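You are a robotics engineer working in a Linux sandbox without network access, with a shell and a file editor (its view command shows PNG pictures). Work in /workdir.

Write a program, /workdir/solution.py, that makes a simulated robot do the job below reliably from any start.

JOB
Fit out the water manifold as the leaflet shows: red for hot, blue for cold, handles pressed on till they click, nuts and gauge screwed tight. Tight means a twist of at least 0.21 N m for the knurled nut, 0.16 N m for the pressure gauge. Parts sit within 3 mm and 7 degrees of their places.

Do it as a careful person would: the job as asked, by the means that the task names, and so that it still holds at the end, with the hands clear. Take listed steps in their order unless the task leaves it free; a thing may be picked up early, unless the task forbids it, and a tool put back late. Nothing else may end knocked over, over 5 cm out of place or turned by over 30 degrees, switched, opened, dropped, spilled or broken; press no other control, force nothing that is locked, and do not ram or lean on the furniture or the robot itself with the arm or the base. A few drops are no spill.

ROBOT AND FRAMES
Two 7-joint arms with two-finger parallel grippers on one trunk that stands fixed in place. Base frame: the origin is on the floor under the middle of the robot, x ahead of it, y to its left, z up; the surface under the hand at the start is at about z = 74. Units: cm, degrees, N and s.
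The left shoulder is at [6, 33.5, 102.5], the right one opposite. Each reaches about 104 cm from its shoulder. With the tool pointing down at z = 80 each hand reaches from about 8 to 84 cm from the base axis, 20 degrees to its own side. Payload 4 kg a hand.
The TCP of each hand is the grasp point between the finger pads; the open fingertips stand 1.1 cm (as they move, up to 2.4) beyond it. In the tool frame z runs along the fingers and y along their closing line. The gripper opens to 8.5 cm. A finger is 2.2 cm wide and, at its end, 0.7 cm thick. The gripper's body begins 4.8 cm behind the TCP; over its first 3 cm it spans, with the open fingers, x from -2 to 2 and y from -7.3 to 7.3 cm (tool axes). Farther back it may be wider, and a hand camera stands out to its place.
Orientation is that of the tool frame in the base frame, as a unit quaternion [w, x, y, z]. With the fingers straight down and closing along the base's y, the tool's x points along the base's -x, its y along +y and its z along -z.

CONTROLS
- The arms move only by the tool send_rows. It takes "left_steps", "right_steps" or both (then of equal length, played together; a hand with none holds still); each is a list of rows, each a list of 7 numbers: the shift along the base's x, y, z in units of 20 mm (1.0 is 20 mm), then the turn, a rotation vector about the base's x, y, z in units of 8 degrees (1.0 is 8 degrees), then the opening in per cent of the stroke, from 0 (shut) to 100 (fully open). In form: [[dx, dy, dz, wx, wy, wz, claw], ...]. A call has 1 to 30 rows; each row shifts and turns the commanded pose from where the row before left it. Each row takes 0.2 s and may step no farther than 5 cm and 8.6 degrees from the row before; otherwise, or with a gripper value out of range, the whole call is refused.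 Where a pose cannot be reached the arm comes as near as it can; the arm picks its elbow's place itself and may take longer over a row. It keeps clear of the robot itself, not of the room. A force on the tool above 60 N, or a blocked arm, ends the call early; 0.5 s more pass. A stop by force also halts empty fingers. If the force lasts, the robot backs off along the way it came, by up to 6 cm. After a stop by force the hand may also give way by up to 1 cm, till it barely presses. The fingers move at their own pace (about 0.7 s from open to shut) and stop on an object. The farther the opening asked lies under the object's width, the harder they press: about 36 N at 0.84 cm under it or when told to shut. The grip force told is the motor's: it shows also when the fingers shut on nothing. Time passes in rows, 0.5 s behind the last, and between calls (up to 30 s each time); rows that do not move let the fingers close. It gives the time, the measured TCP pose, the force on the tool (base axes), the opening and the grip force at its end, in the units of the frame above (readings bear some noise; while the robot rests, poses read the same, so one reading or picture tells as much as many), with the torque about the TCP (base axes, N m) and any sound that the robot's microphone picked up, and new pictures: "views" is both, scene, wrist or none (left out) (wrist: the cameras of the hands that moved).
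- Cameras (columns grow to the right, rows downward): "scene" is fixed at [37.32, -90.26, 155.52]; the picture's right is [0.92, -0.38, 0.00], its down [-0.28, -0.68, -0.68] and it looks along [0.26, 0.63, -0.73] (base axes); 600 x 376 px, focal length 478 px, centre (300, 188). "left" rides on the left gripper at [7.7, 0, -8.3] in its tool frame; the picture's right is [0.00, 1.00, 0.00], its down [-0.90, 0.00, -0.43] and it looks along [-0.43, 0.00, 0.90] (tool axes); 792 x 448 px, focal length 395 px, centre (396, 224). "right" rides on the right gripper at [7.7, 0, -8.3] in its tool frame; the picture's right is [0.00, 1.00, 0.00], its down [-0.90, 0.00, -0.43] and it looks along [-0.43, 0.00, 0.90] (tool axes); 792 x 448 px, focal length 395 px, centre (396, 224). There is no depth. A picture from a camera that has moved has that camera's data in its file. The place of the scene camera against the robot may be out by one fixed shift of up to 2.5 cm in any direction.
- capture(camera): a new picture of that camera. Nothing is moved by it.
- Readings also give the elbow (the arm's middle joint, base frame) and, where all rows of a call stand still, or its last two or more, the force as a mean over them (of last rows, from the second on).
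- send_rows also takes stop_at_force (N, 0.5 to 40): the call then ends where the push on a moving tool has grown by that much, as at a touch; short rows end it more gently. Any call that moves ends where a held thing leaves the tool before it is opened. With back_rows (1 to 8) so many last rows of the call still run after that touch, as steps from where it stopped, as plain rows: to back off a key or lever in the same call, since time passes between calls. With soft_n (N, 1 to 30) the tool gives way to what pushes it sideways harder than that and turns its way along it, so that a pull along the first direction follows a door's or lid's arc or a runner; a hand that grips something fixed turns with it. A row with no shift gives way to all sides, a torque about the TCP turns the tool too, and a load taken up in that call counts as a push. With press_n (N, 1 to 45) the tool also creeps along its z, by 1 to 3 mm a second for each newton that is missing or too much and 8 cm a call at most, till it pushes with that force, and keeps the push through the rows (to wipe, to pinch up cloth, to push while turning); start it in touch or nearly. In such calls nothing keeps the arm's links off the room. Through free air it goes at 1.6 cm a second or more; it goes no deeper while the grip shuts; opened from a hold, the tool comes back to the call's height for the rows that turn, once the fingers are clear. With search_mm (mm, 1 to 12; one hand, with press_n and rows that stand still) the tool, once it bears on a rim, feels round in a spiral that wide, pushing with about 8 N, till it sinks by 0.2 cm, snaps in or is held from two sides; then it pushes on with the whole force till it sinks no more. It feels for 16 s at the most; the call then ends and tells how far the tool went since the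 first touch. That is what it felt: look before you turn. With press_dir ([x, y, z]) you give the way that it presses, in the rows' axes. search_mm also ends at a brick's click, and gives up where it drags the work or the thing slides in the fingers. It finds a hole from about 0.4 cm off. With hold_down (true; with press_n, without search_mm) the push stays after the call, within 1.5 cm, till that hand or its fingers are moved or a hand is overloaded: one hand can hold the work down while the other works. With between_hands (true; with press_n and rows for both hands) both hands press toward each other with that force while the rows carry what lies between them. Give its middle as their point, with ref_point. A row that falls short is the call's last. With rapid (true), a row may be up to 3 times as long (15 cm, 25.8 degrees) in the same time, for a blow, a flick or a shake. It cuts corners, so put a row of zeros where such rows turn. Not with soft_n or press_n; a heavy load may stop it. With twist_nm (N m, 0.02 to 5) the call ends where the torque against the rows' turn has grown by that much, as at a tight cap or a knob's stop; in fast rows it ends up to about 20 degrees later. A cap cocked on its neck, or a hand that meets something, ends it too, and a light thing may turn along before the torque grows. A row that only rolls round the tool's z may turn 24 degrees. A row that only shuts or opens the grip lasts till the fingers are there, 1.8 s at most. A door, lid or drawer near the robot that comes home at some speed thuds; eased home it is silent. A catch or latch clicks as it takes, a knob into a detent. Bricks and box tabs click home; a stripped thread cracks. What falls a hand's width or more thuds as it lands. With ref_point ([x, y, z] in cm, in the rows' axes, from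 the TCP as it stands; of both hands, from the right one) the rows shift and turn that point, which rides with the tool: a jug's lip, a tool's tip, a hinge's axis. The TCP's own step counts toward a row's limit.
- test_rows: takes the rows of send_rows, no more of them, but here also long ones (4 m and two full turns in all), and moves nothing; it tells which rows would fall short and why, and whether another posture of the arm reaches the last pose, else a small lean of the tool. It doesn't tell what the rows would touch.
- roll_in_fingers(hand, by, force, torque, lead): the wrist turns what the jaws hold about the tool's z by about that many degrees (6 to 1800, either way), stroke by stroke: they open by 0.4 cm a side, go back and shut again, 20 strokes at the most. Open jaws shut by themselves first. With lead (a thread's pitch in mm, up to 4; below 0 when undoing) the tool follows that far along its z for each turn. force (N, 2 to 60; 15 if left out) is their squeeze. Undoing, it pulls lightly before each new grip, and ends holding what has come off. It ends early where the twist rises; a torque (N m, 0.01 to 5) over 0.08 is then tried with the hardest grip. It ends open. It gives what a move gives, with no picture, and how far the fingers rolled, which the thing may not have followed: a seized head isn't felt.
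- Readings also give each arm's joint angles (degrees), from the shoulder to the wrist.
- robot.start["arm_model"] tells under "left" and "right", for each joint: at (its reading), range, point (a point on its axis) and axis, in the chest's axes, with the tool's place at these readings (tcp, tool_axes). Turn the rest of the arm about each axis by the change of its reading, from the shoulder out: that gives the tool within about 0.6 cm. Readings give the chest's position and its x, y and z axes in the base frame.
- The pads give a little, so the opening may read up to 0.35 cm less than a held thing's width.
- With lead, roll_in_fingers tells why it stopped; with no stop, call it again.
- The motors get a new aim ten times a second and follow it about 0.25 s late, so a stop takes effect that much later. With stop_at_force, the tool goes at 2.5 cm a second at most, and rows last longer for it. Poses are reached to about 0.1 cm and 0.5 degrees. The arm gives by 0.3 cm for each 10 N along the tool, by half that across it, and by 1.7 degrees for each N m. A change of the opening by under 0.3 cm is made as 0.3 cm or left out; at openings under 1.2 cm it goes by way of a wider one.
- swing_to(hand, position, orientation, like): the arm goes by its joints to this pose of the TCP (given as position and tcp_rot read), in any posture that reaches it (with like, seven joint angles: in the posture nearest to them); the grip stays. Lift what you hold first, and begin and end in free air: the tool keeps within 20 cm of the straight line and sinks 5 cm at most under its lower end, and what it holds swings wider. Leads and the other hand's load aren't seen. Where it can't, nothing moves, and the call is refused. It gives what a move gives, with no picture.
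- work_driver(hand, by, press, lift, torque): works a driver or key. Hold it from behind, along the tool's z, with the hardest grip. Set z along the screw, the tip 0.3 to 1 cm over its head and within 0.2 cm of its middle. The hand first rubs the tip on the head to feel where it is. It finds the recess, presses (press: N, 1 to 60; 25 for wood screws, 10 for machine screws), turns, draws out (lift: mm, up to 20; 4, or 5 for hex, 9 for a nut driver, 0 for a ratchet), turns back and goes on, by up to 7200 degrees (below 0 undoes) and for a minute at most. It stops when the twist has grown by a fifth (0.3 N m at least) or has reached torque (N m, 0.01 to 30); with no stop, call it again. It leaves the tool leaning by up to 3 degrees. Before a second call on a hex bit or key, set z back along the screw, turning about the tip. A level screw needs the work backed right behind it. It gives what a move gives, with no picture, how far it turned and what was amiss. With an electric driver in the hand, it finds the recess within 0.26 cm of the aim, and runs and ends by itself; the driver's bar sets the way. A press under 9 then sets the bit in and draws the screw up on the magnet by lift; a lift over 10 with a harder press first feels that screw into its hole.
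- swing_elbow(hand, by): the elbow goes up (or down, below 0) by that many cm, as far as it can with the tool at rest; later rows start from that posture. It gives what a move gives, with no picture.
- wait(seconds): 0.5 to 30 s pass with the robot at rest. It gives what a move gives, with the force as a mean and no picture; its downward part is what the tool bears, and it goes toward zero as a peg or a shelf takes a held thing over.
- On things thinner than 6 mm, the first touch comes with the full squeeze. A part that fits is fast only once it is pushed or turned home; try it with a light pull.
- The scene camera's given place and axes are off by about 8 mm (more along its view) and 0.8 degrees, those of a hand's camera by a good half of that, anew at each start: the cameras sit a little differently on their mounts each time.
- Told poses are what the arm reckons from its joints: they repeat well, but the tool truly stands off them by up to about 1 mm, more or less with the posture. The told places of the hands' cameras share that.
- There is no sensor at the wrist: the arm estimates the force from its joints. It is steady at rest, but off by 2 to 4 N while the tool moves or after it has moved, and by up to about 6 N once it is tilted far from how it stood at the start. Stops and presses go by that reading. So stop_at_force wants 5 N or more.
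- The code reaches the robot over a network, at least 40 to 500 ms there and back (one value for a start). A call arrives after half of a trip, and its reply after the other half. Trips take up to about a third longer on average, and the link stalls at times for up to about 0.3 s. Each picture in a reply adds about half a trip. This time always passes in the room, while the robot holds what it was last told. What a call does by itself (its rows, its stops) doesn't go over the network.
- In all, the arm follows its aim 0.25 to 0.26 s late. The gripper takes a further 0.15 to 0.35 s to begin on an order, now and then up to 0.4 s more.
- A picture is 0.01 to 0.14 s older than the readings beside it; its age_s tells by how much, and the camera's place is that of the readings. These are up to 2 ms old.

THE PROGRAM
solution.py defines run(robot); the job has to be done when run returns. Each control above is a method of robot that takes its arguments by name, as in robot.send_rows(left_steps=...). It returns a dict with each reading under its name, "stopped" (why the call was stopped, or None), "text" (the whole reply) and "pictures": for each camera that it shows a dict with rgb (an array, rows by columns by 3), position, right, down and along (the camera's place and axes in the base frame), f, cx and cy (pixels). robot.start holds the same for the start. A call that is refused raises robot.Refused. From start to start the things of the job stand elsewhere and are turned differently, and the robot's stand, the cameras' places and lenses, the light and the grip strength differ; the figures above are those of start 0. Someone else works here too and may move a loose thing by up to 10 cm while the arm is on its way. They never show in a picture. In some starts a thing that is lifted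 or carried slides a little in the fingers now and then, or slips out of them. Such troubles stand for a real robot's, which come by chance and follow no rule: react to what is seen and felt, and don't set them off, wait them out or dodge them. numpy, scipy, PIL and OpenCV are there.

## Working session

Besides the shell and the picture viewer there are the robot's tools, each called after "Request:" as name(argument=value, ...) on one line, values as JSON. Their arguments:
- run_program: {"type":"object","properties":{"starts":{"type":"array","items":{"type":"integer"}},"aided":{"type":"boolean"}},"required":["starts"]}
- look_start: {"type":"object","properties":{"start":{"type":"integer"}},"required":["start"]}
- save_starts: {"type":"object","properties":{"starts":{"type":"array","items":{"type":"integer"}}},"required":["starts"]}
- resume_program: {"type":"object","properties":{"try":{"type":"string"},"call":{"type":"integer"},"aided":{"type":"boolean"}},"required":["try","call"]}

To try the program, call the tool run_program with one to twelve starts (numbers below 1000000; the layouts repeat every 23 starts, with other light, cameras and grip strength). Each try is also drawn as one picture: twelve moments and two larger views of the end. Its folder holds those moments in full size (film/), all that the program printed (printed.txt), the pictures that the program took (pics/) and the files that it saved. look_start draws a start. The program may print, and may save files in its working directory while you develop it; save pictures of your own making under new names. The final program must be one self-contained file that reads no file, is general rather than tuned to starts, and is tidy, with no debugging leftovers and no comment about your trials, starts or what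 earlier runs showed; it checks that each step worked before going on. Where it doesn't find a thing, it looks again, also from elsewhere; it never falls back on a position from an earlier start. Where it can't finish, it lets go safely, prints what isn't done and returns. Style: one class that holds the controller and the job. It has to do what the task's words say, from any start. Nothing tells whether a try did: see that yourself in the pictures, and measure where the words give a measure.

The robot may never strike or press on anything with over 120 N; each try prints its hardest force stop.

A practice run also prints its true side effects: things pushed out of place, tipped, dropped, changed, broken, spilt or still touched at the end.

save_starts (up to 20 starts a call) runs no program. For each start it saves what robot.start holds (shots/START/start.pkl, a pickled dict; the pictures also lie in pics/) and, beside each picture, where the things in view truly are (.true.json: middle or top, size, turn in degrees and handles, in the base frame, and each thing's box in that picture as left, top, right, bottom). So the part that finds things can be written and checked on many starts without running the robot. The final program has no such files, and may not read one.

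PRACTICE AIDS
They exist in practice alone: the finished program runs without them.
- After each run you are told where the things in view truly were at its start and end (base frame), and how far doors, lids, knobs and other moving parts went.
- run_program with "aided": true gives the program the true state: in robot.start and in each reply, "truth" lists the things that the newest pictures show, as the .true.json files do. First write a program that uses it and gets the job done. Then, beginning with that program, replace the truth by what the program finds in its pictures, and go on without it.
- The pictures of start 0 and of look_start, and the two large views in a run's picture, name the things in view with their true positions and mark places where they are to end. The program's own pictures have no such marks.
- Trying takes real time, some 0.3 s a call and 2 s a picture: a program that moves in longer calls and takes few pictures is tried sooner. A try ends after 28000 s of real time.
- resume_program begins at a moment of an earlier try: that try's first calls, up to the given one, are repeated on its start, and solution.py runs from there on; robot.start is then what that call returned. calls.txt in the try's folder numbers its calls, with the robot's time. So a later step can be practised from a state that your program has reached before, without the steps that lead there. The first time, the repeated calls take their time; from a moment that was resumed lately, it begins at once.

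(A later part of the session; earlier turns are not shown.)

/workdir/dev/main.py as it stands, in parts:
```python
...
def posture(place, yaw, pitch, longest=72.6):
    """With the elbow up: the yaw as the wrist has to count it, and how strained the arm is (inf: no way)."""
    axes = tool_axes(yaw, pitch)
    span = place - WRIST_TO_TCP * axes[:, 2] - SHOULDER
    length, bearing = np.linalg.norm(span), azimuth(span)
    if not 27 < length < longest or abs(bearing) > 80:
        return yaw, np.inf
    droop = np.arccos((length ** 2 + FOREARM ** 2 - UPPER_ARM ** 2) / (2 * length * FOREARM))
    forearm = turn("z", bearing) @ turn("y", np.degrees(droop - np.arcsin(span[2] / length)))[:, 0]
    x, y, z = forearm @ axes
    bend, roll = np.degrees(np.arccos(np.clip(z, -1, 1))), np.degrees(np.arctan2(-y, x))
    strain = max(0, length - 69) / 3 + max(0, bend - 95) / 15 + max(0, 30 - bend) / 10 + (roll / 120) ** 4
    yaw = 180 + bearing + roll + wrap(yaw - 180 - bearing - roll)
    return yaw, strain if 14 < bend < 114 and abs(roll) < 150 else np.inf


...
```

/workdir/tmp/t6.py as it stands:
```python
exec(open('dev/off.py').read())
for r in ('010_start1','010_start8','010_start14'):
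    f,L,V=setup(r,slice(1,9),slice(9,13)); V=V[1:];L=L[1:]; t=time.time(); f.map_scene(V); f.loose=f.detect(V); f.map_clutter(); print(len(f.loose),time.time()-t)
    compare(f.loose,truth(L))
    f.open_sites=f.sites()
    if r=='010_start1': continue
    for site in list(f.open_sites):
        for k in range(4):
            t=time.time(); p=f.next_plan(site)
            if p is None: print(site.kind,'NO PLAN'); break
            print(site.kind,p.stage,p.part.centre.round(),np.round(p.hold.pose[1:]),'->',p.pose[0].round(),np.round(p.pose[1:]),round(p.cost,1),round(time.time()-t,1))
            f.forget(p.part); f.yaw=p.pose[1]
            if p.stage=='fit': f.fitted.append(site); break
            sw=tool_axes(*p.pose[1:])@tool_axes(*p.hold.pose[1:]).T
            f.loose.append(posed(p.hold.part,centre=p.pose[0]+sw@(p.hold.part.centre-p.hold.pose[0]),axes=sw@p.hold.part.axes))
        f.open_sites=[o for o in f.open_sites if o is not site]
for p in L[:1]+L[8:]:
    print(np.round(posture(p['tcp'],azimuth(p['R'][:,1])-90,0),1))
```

```bash
cd /workdir; sed -i 's/np.degrees(np.arctan2(-y, x))/np.degrees(np.arctan2(y, x))/' dev/main.py; python3 tmp/t6.py | grep -v '^   ' | grep -v '^pipe\|^ferrule'
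```

```text
010_start1 [ 57.25 -23.  ] [ 57.55 -23.46] 0.06 0.81 [ 0.13  0.22 -0.13] [0.05 0.36 0.26]
20 3.2942025661468506
010_start8 [ 68.   -28.25] [ 67.45 -28.48] -0.11 0.61 [-0.62  0.21  0.26] [ 0.01 -0.13  0.07]
18 4.025122880935669
handle stand [ 66. -48.  75.] [13. 45.] -> [ 65. -49.  76.] [260. -58.] 27.5 10.0
handle fit [ 65. -48.  75.] [170.   0.] -> [ 73. -18.  84.] [180.   0.] 0.8 10.2
handle lay [ 42. -51.  75.] [197.   0.] -> [ 52. -40.  76.] [180.   0.] 40.5 9.7
handle stand [ 52. -40.  75.] [90. 45.] -> [ 65. -49.  76.] [260. -58.] 25.4 0.5
handle fit [ 65. -48.  75.] [170.   0.] -> [ 73. -24.  84.] [180.   0.] 0.4 0.0
handle stand [ 56. -27.  75.] [286.  45.] -> [ 65. -49.  76.] [260. -58.] 24.7 0.2
handle fit [ 65. -48.  75.] [170.   0.] -> [ 73. -33.  84.] [180.  -0.] 0.3 0.0
handle NO PLAN
gauge NO PLAN
nut fit [67. -8. 75.] [180.   0.] -> [ 67. -18.  83.] [225.  -0.] 0.4 0.4
nut fit [53.  2. 75.] [225.   0.] -> [ 67. -24.  83.] [225.  -0.] 0.4 0.3
nut fit [ 58. -11.  75.] [225.   0.] -> [ 67. -33.  83.] [225.  -0.] 0.4 0.2
nut fit [ 57. -17.  75.] [225.   0.] -> [ 67. -39.  83.] [135.   0.] 0.4 0.1
010_start14 [ 57.25 -23.25] [ 57.61 -23.53] 0.05 0.79 [ 0.37 -0.07 -0.66] [0.05 0.12 0.11]
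22 3.4946889877319336
handle stand [ 52. -45.  75.] [34. 45.] -> [ 65. -49.  76.] [260. -58.] 25.9 6.8
handle fit [ 65. -48.  75.] [170.   0.] -> [ 63. -13.  84.] [180.   0.] 0.3 11.8
handle lay [ 73. -48.  75.] [149.   0.] -> [ 67. -48.  76.] [220.   0.] 40.5 7.2
handle stand [ 68. -48.  75.] [40. 45.] -> [ 65. -49.  76.] [260. -58.] 26.0 0.0
handle fit [ 65. -48.  75.] [170.   0.] -> [ 63. -19.  84.] [180.  -0.] 0.3 0.0
handle stand [ 38. -46.  75.] [154.  45.] -> [ 65. -49.  76.] [260. -58.] 24.9 0.1
handle fit [ 65. -48.  75.] [170.   0.] -> [ 63. -28.  84.] [180.   0.] 0.3 0.0
handle NO PLAN
gauge lay [ 76. -11.  77.] [182.  -8.] -> [ 46. -13.  78.] [140.  -8.] 41.4 0.2
gauge stand [ 45. -12.  76.] [320. -39.] -> [ 44. -12.  78.] [320.  51.] 25.5 0.1
gauge fit [ 45. -12.  76.] [270.   0.] -> [ 68. -24.  85.] [180.  -0.] 0.2 0.1
nut fit [54. -3. 75.] [180.   0.] -> [ 58. -13.  83.] [225.  -0.] 0.4 0.4
nut fit [46. -3. 75.] [225.   0.] -> [ 58. -19.  83.] [225.  -0.] 0.4 0.3
nut fit [44.  5. 75.] [180.   0.] -> [ 58. -28.  83.] [225.   0.] 0.6 0.2
nut fit [ 51. -29.  75.] [195.  -8.] -> [ 57. -34.  83.] [210.  -8.] 1.9 0.1
[160.2   0. ]
[269.8   0.2]
[180.5   0. ]
[89.9  0.5]
[19.7  inf]
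```

```bash
cd /workdir && wc -l dev/*.py && ls tmp runs | head -80
```

```text
   43 dev/base.py
   31 dev/base2.py
   16 dev/d1.py
   22 dev/e1.py
   27 dev/e2.py
   31 dev/e3.py
   32 dev/e4.py
   24 dev/e5.py
   27 dev/e6.py
   16 dev/e7.py
   65 dev/edgefit.py
 1210 dev/main.py
   48 dev/off.py
   18 dev/show.py
 1610 total
runs:
003_start0
004_start0
005_start0
006_start0
007_start0
008_start23
009_start23
010_start1
010_start14
010_start21
010_start8
012_start115
012_start116
012_start117
012_start118
012_start119
012_start120
012_start121
012_start122
012_start123
012_start124
012_start125
012_start126

tmp:
chroma.py
fit0.pkl
m0.png
m1.png
m2.png
m3.png
mont.py
ov.py
t1.py
t2.py
t3.py
t4.py
t5.py
t6.py
tr.py
tri.py
v.png
v2.png
z.png
```

```bash
cd /workdir && sed -n 1,420p dev/main.py
```

```text
"""Fits out the water manifold as its leaflet shows, with the right arm and its camera.

Lengths are in cm and angles in degrees. A tool pose is a TCP position, a yaw and a pitch: the
fingers always close along a level line, and a positive pitch turns the camera underneath.
"""
from functools import lru_cache
from itertools import islice
from types import SimpleNamespace as Record

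import cv2
import numpy as np
from scipy.spatial.transform import Rotation

UP = np.array([0.0, 0.0, 1.0])
TABLE = 74.0
SHOULDER = np.array([6.0, -33.5, 102.5])
UPPER_ARM, FOREARM, WRIST_TO_TCP = 42.1, 31.4, 30.95
EASY_POSTURE = [-9.0, 15.0, 0.0, 90.0, 0.0, 75.0, 0.0]
CAMERA_PLACE = np.array([7.7, 0.0, -8.27])
CAMERA_AXES = np.array([[0.0, -0.9029, -0.4298], [1.0, 0.0, 0.0], [0.0, -0.4298, 0.9029]])

HIDDEN, GREEN, RED, BLUE, WARM, GREY, WHITE, DARK = range(8)

# The map of the work area.
CELL = 0.25
MAP_X, MAP_Y = np.meshgrid(np.arange(15, 115, CELL), np.arange(-75, 45, CELL), indexing="ij")

# The manifold's frame: origin on the table between the outlets, x to the header, y along it.
BRANCHES = (10.8, 4.2, -4.2, -10.8)
BOARD_TOP, OUTLET_TOP, STEM_TOP = 1.8, 6.45, 6.87
STEM_X, PORT_X = 5.82, 10.53


def turn(axis, degrees):
    """The rotation matrix about the axis "x", "y" or "z"."""
    cos, sin = np.cos(np.radians(degrees)), np.sin(np.radians(degrees))
    return np.array({"x": [[1, 0, 0], [0, cos, -sin], [0, sin, cos]], "y": [[cos, 0, sin], [0, 1, 0], [-sin, 0, cos]],
                     "z": [[cos, -sin, 0], [sin, cos, 0], [0, 0, 1]]}[axis])


def tool_axes(yaw, pitch):
    return turn("z", yaw) @ turn("y", -pitch) @ np.diag([-1.0, 1.0, -1.0])


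def wrap(degrees):
    return (degrees + 180) % 360 - 180


def azimuth(vector):
    return np.degrees(np.arctan2(vector[1], vector[0]))


def quaternion(axes):
    return np.roll(Rotation.from_matrix(axes).as_quat(), 1).tolist()


def tip_length(width):
    """How far the fingertips stand beyond the TCP at this opening."""
    return np.interp(width, [0, 2.5, 4, 5.1, 6.5, 7.5, 8.5], [2.4, 2.35, 2.22, 2.05, 1.75, 1.47, 1.1])


def box(x0, x1, y0, y1, z0, z1):
    return np.array([(x, y, z) for x in (x0, x1) for y in (y0, y1) for z in (z0, z1)], float)


def circle(radius, z, x=0.0, y=0.0, count=32):
    angle = np.arange(count) * 2 * np.pi / count
    return np.stack([x + radius * np.cos(angle), y + radius * np.sin(angle), np.full(count, z)], 1)


def cylinder(radius, z0, z1, x=0.0, y=0.0):
    return np.vstack([circle(radius, z0, x, y), circle(radius, z1, x, y)])


def rectangle(x0, x1, y0, y1, z):
    return np.array([(x0, y0, z), (x1, y0, z), (x1, y1, z), (x0, y1, z)], float)


def finger_boxes(width):
    """Both fingers as boxes in the tool frame, from the tips back to the knuckles."""
    half, tip = width / 2, float(tip_length(width))
    boxes = []
    for side in (1, -1):
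        for x, y0, y1, z0, z1 in ((1.1, half, half + 0.7, tip - 0.8, tip),
                                  (1.1, half, half + 1.35, tip - 3.8, tip - 0.8),
                                  (1.4, half + 0.3, half + 2.4, tip - 4.4, tip - 3.4),
                                  (2.0, half + 0.5, half + 3.3, -5.0, tip - 4.2),
                                  (2.0, 0.0, 5.6 + half * 0.4, -9.5, -4.8)):
            boxes.append((-x, x, side * y0, side * y1, z0, z1))
    return boxes


def surface_points(boxes, spacing):
    points = []
    for bounds in boxes:
        ticks = [np.linspace(a, b, int(abs(b - a) / spacing) + 2) for a, b in zip(bounds[::2], bounds[1::2])]
        grid = np.stack(np.meshgrid(*ticks, indexing="ij"), 3)
        shell = np.ones(grid.shape[:3], bool)
        shell[1:-1, 1:-1, 1:-1] = False
        points.append(grid[shell])
    return np.vstack(points)


@lru_cache(maxsize=None)
def hand_points(*widths):
    """Points on the hand at these openings, in the tool frame: those of the pads, and all the rest."""
    fingers = [finger_boxes(width) for width in widths]
    pads = [bounds for boxes in fingers for bounds in boxes if bounds[1] < 1.2]
    links = [bounds for bounds in fingers[-1] if bounds[1] > 1.2]
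    body = [(-3.8, 3.8, -3.8, 3.8, -18, -9.5), (-5.5, -3, -2, 2, -12.6, -8.5), (3, 10, -3, 3, -12, -8.6),
            (3.5, 8, -4.5, 4.5, -18, -13.5)]
    return surface_points(pads, 0.45), np.vstack([surface_points(links, 1.0), surface_points(body, 1.5),
                                                  surface_points([(-4.8, 4.8, -4.8, 4.8, -37, -18)], 3.0)])


def posture(place, yaw, pitch, longest=72.6):
    """With the elbow up: the yaw as the wrist has to count it, and how strained the arm is (inf: no way)."""
    axes = tool_axes(yaw, pitch)
    span = place - WRIST_TO_TCP * axes[:, 2] - SHOULDER
    length, bearing = np.linalg.norm(span), azimuth(span)
    if not 27 < length < longest or abs(bearing) > 80:
        return yaw, np.inf
    droop = np.arccos((length ** 2 + FOREARM ** 2 - UPPER_ARM ** 2) / (2 * length * FOREARM))
    forearm = turn("z", bearing) @ turn("y", np.degrees(droop - np.arcsin(span[2] / length)))[:, 0]
    x, y, z = forearm @ axes
    bend, roll = np.degrees(np.arccos(np.clip(z, -1, 1))), np.degrees(np.arctan2(y, x))
    strain = max(0, length - 69) / 3 + max(0, bend - 95) / 15 + max(0, 30 - bend) / 10 + (roll / 120) ** 4
    yaw = 180 + bearing + roll + wrap(yaw - 180 - bearing - roll)
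    return yaw, strain if 14 < bend < 114 and abs(roll) < 150 else np.inf


def manifold_boxes():
    """The manifold as boxes in its own frame."""
    boxes = [(-3.5, 13.5, -15, 15, 0, BOARD_TOP), (9.1, 11.9, -15.9, 15.9, 2.4, 5.1), (9.4, 11.6, -1.1, 1.1, 4, OUTLET_TOP)]
    for y in BRANCHES:
        boxes += [(0, 10, y - 0.9, y + 0.9, 2, 4.6), (4.5, 7.1, y - 1.2, y + 1.2, 2, 5.0),
                  (5.1, 6.5, y - 0.7, y + 0.7, 5, STEM_TOP), (-1.25, 1.25, y - 1.25, y + 1.25, 2, OUTLET_TOP)]
    return boxes + [(8.3, 12.7, y - 0.6, y + 0.6, 1.8, 5.7) for y in (7.5, -7.5)]


def painted_boxes():
    """The manifold's own red and blue bits: collars, supply pipes and labels."""
    return [(x0, x1, side * y0, side * y1, z0, z1) for side in (1, -1) for x0, x1, y0, y1, z0, z1 in
            ((8.2, 12.8, 6.8, 8.2, 1.8, 5.8), (9.6, 11.4, 14, 16.2, 2.8, 4.8), (-3.2, -2, 6.1, 8.9, 1.8, 1.8))]


def manifold_rims():
    """The manifold's sharp level edges: first those that are easy to tell apart, then the rest."""
    bold = [rectangle(-3.5, 13.5, -15, 15, BOARD_TOP), rectangle(-3.2, -2.03, 6.14, 8.91, BOARD_TOP),
            rectangle(-3.2, -2.03, -8.91, -6.14, BOARD_TOP)]
    fine = [circle(radius, OUTLET_TOP, PORT_X) for radius in (1.05, 0.7)]
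    for y in BRANCHES:
        fine += [circle(1.21, OUTLET_TOP, 0, y), circle(0.83, OUTLET_TOP, 0, y),
                 rectangle(STEM_X - 0.42, STEM_X + 0.42, y - 0.25, y + 0.25, STEM_TOP)]
    return [(rim, 1) for rim in bold], [(rim, 1) for rim in fine]


def rings(z, *radii):
    return [(circle(radius, z), np.sign(z)) for radius in radii]


# Each thing about its middle, z up as fitted: its convex solids, and its rims with the side that
# they face. "shade" is how far its edges are told by brightness as well as by colour, "rests" are the
# leans from upright at which it can lie on a level top, "area" is what it covers in a picture (cm2).
SHAPES = {
    "board": Record(solids=[], rims=manifold_rims()[0], shade=0.3),
    "manifold": Record(solids=[], rims=sum(manifold_rims(), []), shade=0.3),
    "handle": Record(solids=[box(-2.2, 2.2, -0.5, 0.5, 0.05, 1.25), box(-0.95, 0.95, -0.8, 0.8, -1.25, 0.05)],
                     rims=[], shade=0.05, rests=(103, 0, 180), area=(2.5, 14)),
    "gauge": Record(solids=[cylinder(2.5, 0.3, 2.3), cylinder(0.8, -0.9, 0.3), cylinder(0.62, -2.3, -0.9)],
                    rims=rings(2.3, 2.25), shade=0.3, rests=(0, 52, 90, 180), area=(7, 36)),
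    "pipe": Record(solids=[cylinder(0.8, -3.5, 3.5)], rims=[], shade=0.05, rests=(0, 90), area=(1.5, 18)),
    "ferrule": Record(solids=[cylinder(1.09, -0.5, 0.5)], rims=rings(0.5, 0.85) + rings(-0.5, 0.85),
                      shade=0.2, rests=(0, 90), area=(1.2, 7.5)),
    "nut": Record(solids=[cylinder(1.58, -1.2, 1.2)], rims=rings(1.2, 0.86) + rings(-1.2, 1.25),
                  shade=0.4, rests=(0, 90, 180), area=(3, 17)),
}
COLOURS = {"red": (RED,), "blue": (BLUE,), "brass": (WARM,), "plain": (GREY, WHITE, DARK)}
KINDS = {"red": ("handle", "pipe"), "blue": ("handle", "pipe"), "brass": ("ferrule",), "plain": ("nut", "gauge")}
RACK_FLOOR, RACK_TOP = 0.6, 3.0

# How each part is handled. "grip": the height on it that the pads take, "depth": how far the tips
# reach past that, "slant": the most that the tool may lean from its axis when it is fitted, "seat":
# its middle's height once put on, "entry": how far above that it first meets its mate, "screw": how
# far it then goes down its thread, "twist": the torque to tighten it with (N m).
PARTS = {
    "handle": Record(grip=0.65, depth=0.5, slant=0, seat=7.3, entry=0.82, screw=0, twist=0),
    "gauge": Record(grip=1.3, depth=1.0, slant=45, seat=8.2, entry=0.55, screw=0.5, twist=0.32),
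    "pipe": Record(grip=2.2, depth=1.2, slant=50, seat=8.2, entry=1.75, screw=0, twist=0),
    "ferrule": Record(grip=0.15, depth=0.5, slant=50, seat=7.0, entry=5.2, screw=0, twist=0),
    "nut": Record(grip=0.5, depth=0.7, slant=50, seat=7.2, entry=5.7, screw=0.5, twist=0.42),
}
THREAD_PITCH = 1.6
SURE = 0.55


def placed(thing, points):
    """Points of a thing's own frame in the base frame."""
    return thing.centre + points @ thing.axes.T


def corners(part):
    return placed(part, np.vstack(SHAPES[part.kind].solids))


def lean(part):
    return np.degrees(np.arccos(np.clip(part.axes[2, 2], -1, 1)))


def visible_solids(part):
    """A part's solids as far as they show: an upright nut mirrors the table, a pipe stands in a hole."""
    if part.kind == "nut" and abs(part.axes[2, 2]) > 0.9:
        return [cylinder(1.48, 1.1, 1.2) * np.sign(part.axes[2, 2])]
    if part.kind == "pipe" and abs(part.axes[2, 2]) > 0.9:
        return [cylinder(0.8, -1.3, 3.5) * np.sign(part.axes[2, 2])]
    return SHAPES[part.kind].solids


def posed(part, **changes):
    return Record(**{**vars(part), **changes})


def resting(part, height):
    """The part moved up or down till it rests at this height."""
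    return posed(part, centre=part.centre + UP * (height - corners(part)[:, 2].min()))


def disc(radius):
    return cv2.getStructuringElement(cv2.MORPH_ELLIPSE, (2 * round(radius / CELL) + 1,) * 2)


def cell_of(points):
    """The map's cells under some points, as an index."""
    row = np.clip(np.round((points[..., 0] - MAP_X[0, 0]) / CELL), 0, MAP_X.shape[0] - 1)
    column = np.clip(np.round((points[..., 1] - MAP_Y[0, 0]) / CELL), 0, MAP_X.shape[1] - 1)
    return row.astype(int), column.astype(int)


def upper_hull(x, y):
    """The indices of the points that a string stretched over them touches."""
    kept = []
    for index in range(len(x)):
        while len(kept) > 1 and ((y[index] - y[kept[-2]]) * (x[kept[-1]] - x[kept[-2]])
                                 >= (y[kept[-1]] - y[kept[-2]]) * (x[index] - x[kept[-2]]) - 1e-6):
            kept.pop()
        kept.append(index)
    return np.array(kept)


def footprint(points):
    """The map's cells under a convex solid."""
    mask = np.zeros(MAP_X.shape, np.uint8)
    ManifoldFitter.paint(mask, ((points[:, :2] - [MAP_X[0, 0], MAP_Y[0, 0]]) / CELL)[:, ::-1], 1)
    return mask > 0


class ManifoldFitter:
    """The right arm's controller and the job that it does."""

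    def __init__(self, robot):
        self.robot = robot
        self.reading = robot.start
        self.yaw, self.pitch, self.claw = 180.0, 0.0, 100.0
        self.mount = Record(place=CAMERA_PLACE.copy(), axes=CAMERA_AXES.copy())
        self.table_chroma = None
        self.manifold = None
        self.table = self.fixed_heights = None
        self.loose, self.fitted = [], []
        self.held = None

    # ---------------------------------------------------------------- moving

    @property
    def tcp(self):
        return np.array(self.reading["right_position"], float)

    @property
    def axes(self):
        return Rotation.from_quat(np.roll(self.reading["right_tcp_rot"], -1)).as_matrix()

    @property
    def width(self):
        return self.reading["right_grip_width"]

    @property
    def pose(self):
        return self.tcp, self.yaw, self.pitch

    def rows_along(self, path, stride=4.5, sweep=8.0):
        """Rows that lead from where the tool stands through a list of (place, yaw, pitch)."""
        rows, place, axes, yaw, pitch = [], self.tcp, self.axes, self.yaw, self.pitch
        for goal, goal_yaw, goal_pitch in path:
            count = int(max(np.linalg.norm(goal - place) / stride,
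                            np.hypot(goal_yaw - yaw, goal_pitch - pitch) / (0.9 * sweep))) + 1
            shift = (goal - place) / count
            for share in np.arange(1, count + 1) / count:
                following = tool_axes(yaw + share * (goal_yaw - yaw), pitch + share * (goal_pitch - pitch))
                swing = Rotation.from_matrix(following @ axes.T).as_rotvec(degrees=True)
                pieces = int(np.linalg.norm(swing) / sweep) + 1
                rows += [[*(shift / pieces / 2).tolist(), *(swing / pieces / 8).tolist(), self.claw]] * pieces
                axes = following
            place, yaw, pitch = goal, goal_yaw, goal_pitch
        return rows

    def still(self, count):
        return [[0.0] * 6 + [self.claw]] * count

    def play(self, rows, views="none", **options):
        """Sends rows; returns why they were stopped, or None."""
        for first in range(0, len(rows), 30):
            chunk = rows[first:first + 30]
            self.note(self.robot.send_rows(right_steps=chunk, views=views if first + 30 >= len(rows) else "none",
                                           **options), 8 * sum(row[5] for row in chunk))
            if any("out of reach" in key for key in self.reading):
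                return "out of reach"
            if self.reading["stopped"]:
                return self.reading["stopped"]
        return None

    def note(self, reading, turned=0.0):
        """Takes in a reply. The yaw is counted on through whole turns, as the wrist has to."""
        self.reading = reading
        axes = self.axes
        self.yaw += turned / 2 + wrap(azimuth(axes[:, 1]) - 90 - self.yaw - turned / 2)
        self.pitch = np.degrees(np.arctan2(-axes[2, 0], -axes[2, 2]))

    def move(self, path, stride=4.5, **options):
        """A move through free air; raises if it doesn't get through."""
        stopped = self.play(self.rows_along(path, stride), **options)
        if stopped:
            raise RuntimeError(stopped)

    def settle_at(self, pose, tolerance=0.05):
        """Comes to rest exactly at a pose nearby."""
        for _ in range(3):
            stopped = self.play(self.rows_along([pose], 2.5) + self.still(2))
            if stopped:
                raise RuntimeError(stopped)
            if np.linalg.norm(self.tcp - pose[0]) < tolerance:
                break

    def lower(self, pose, force, stride=0.3):
        """Goes down to a pose; returns whether it touched something on the way."""
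        stopped = self.play(self.rows_along([pose], stride), stop_at_force=force)
        if stopped and ("left the tool" in stopped or "out of reach" in stopped):
            raise RuntimeError(stopped)
        return bool(stopped)

    def press(self, force, rows=4, **options):
        """Pushes straight down, then eases off; returns what was heard."""
        stopped = self.play(self.still(rows), press_n=force, press_dir=[0, 0, -1], **options)
        heard = str(self.reading.get("heard", ""))
        if stopped and "left the tool" in stopped:
            raise RuntimeError(stopped)
        self.play(self.still(4), press_n=4, press_dir=[0, 0, -1])
        return heard

    def set_opening(self, width):
        self.claw = float(np.clip(width / 0.0852, 0, 100))
        self.play(self.still(1))

    def route(self, goal, width=None):
        """A path from here to just over a goal that keeps the hand and its load over everything."""
        points = np.vstack(hand_points(round(self.width, 1), round(self.width if width is None else width, 1)))
        if self.held:
            points = np.vstack([points[::2], corners(self.held)])
        heights = cv2.dilate(self.heights(), disc(1.0))
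        start = self.pose
        middle = (start[0] + goal[0]) / 2 - SHOULDER
        middle[:2] *= np.clip(np.linalg.norm(middle[:2]), 42, 52) / np.linalg.norm(middle[:2])
        middle += SHOULDER
        best = (np.inf, None)
        for detour, vias in enumerate(([], [(goal[0], *start[1:])], [(start[0], *goal[1:])],
                                       [(middle, *start[1:]), (middle, *goal[1:])],
                                       [(middle, start[1], 0.0), (middle, goal[1], 0.0)])):
            stations = np.array([np.r_[place, yaw, pitch] for place, yaw, pitch in (start, *vias, goal)])
            steps = np.diff(stations, axis=0)
            ends = np.r_[0, np.cumsum(np.hypot(np.linalg.norm(steps[:, :2], axis=1),
                                               np.linalg.norm(steps[:, 3:], axis=1) / 3) + 0.01)]
            along = np.union1d(np.arange(0, ends[-1], 1.0), ends)
            poses = np.stack([np.interp(along, ends, column) for column in stations.T], 1)
            for pose in poses:
                spread = points @ tool_axes(*pose[3:]).T
                pose[2] = (heights[cell_of(pose[:3] + spread)] - spread[:, 2]).max() + 1.2
            poses[0, 2], poses[-1, 2] = max(poses[0, 2], start[0][2]), max(poses[-1, 2], goal[0][2])
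            kept = upper_hull(along, poses[:, 2])
            poses[:, 2] = np.interp(along, along[kept], poses[kept, 2])
            strains = [posture(pose[:3], *pose[3:], longest=73.4)[1] for pose in poses[::2]]
            cost = 100 * np.isinf(strains).sum() + detour + poses[:, 2].max() / 4
            if cost < best[0]:
                kept = np.union1d(kept, np.searchsorted(along, ends))
                best = (cost, [(pose[:3], *pose[3:]) for pose in poses[kept]])
            if best[0] < detour + 1 + (TABLE + 16) / 4:
                break
        return best[1]

    def travel(self, goal, width=None, **options):
        """Rises, then goes to just over a goal, with the fingers opening to a width on the way."""
        path = self.route(goal, width)
        if path[0][0][2] > self.tcp[2] + 0.3:
            self.move(path[:1], stride=2.5)
        if width is not None:
            self.claw = float(np.clip(width / 0.0852, 0, 100))
        stopped = self.play(self.rows_along(path[1:]) + self.still(2), **options)
        if stopped:
            raise RuntimeError(stopped)

    def take_easy_posture(self):
        self.reading = self.robot.swing_to(hand="right", position=[45.0, -40.0, 106.0],
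                                           orientation=quaternion(tool_axes(180, 0)), like=EASY_POSTURE)
        self.yaw, self.pitch = 180.0, 0.0

    def park_left_arm(self):
        self.reading = self.robot.swing_to(hand="left", position=[32.0, 55.0, 108.0],
                                           orientation=quaternion(tool_axes(0, 0)))

    # ---------------------------------------------------------------- pictures

    def look(self, path=()):
        """Goes along a path, lets the arm settle and takes a picture."""
```

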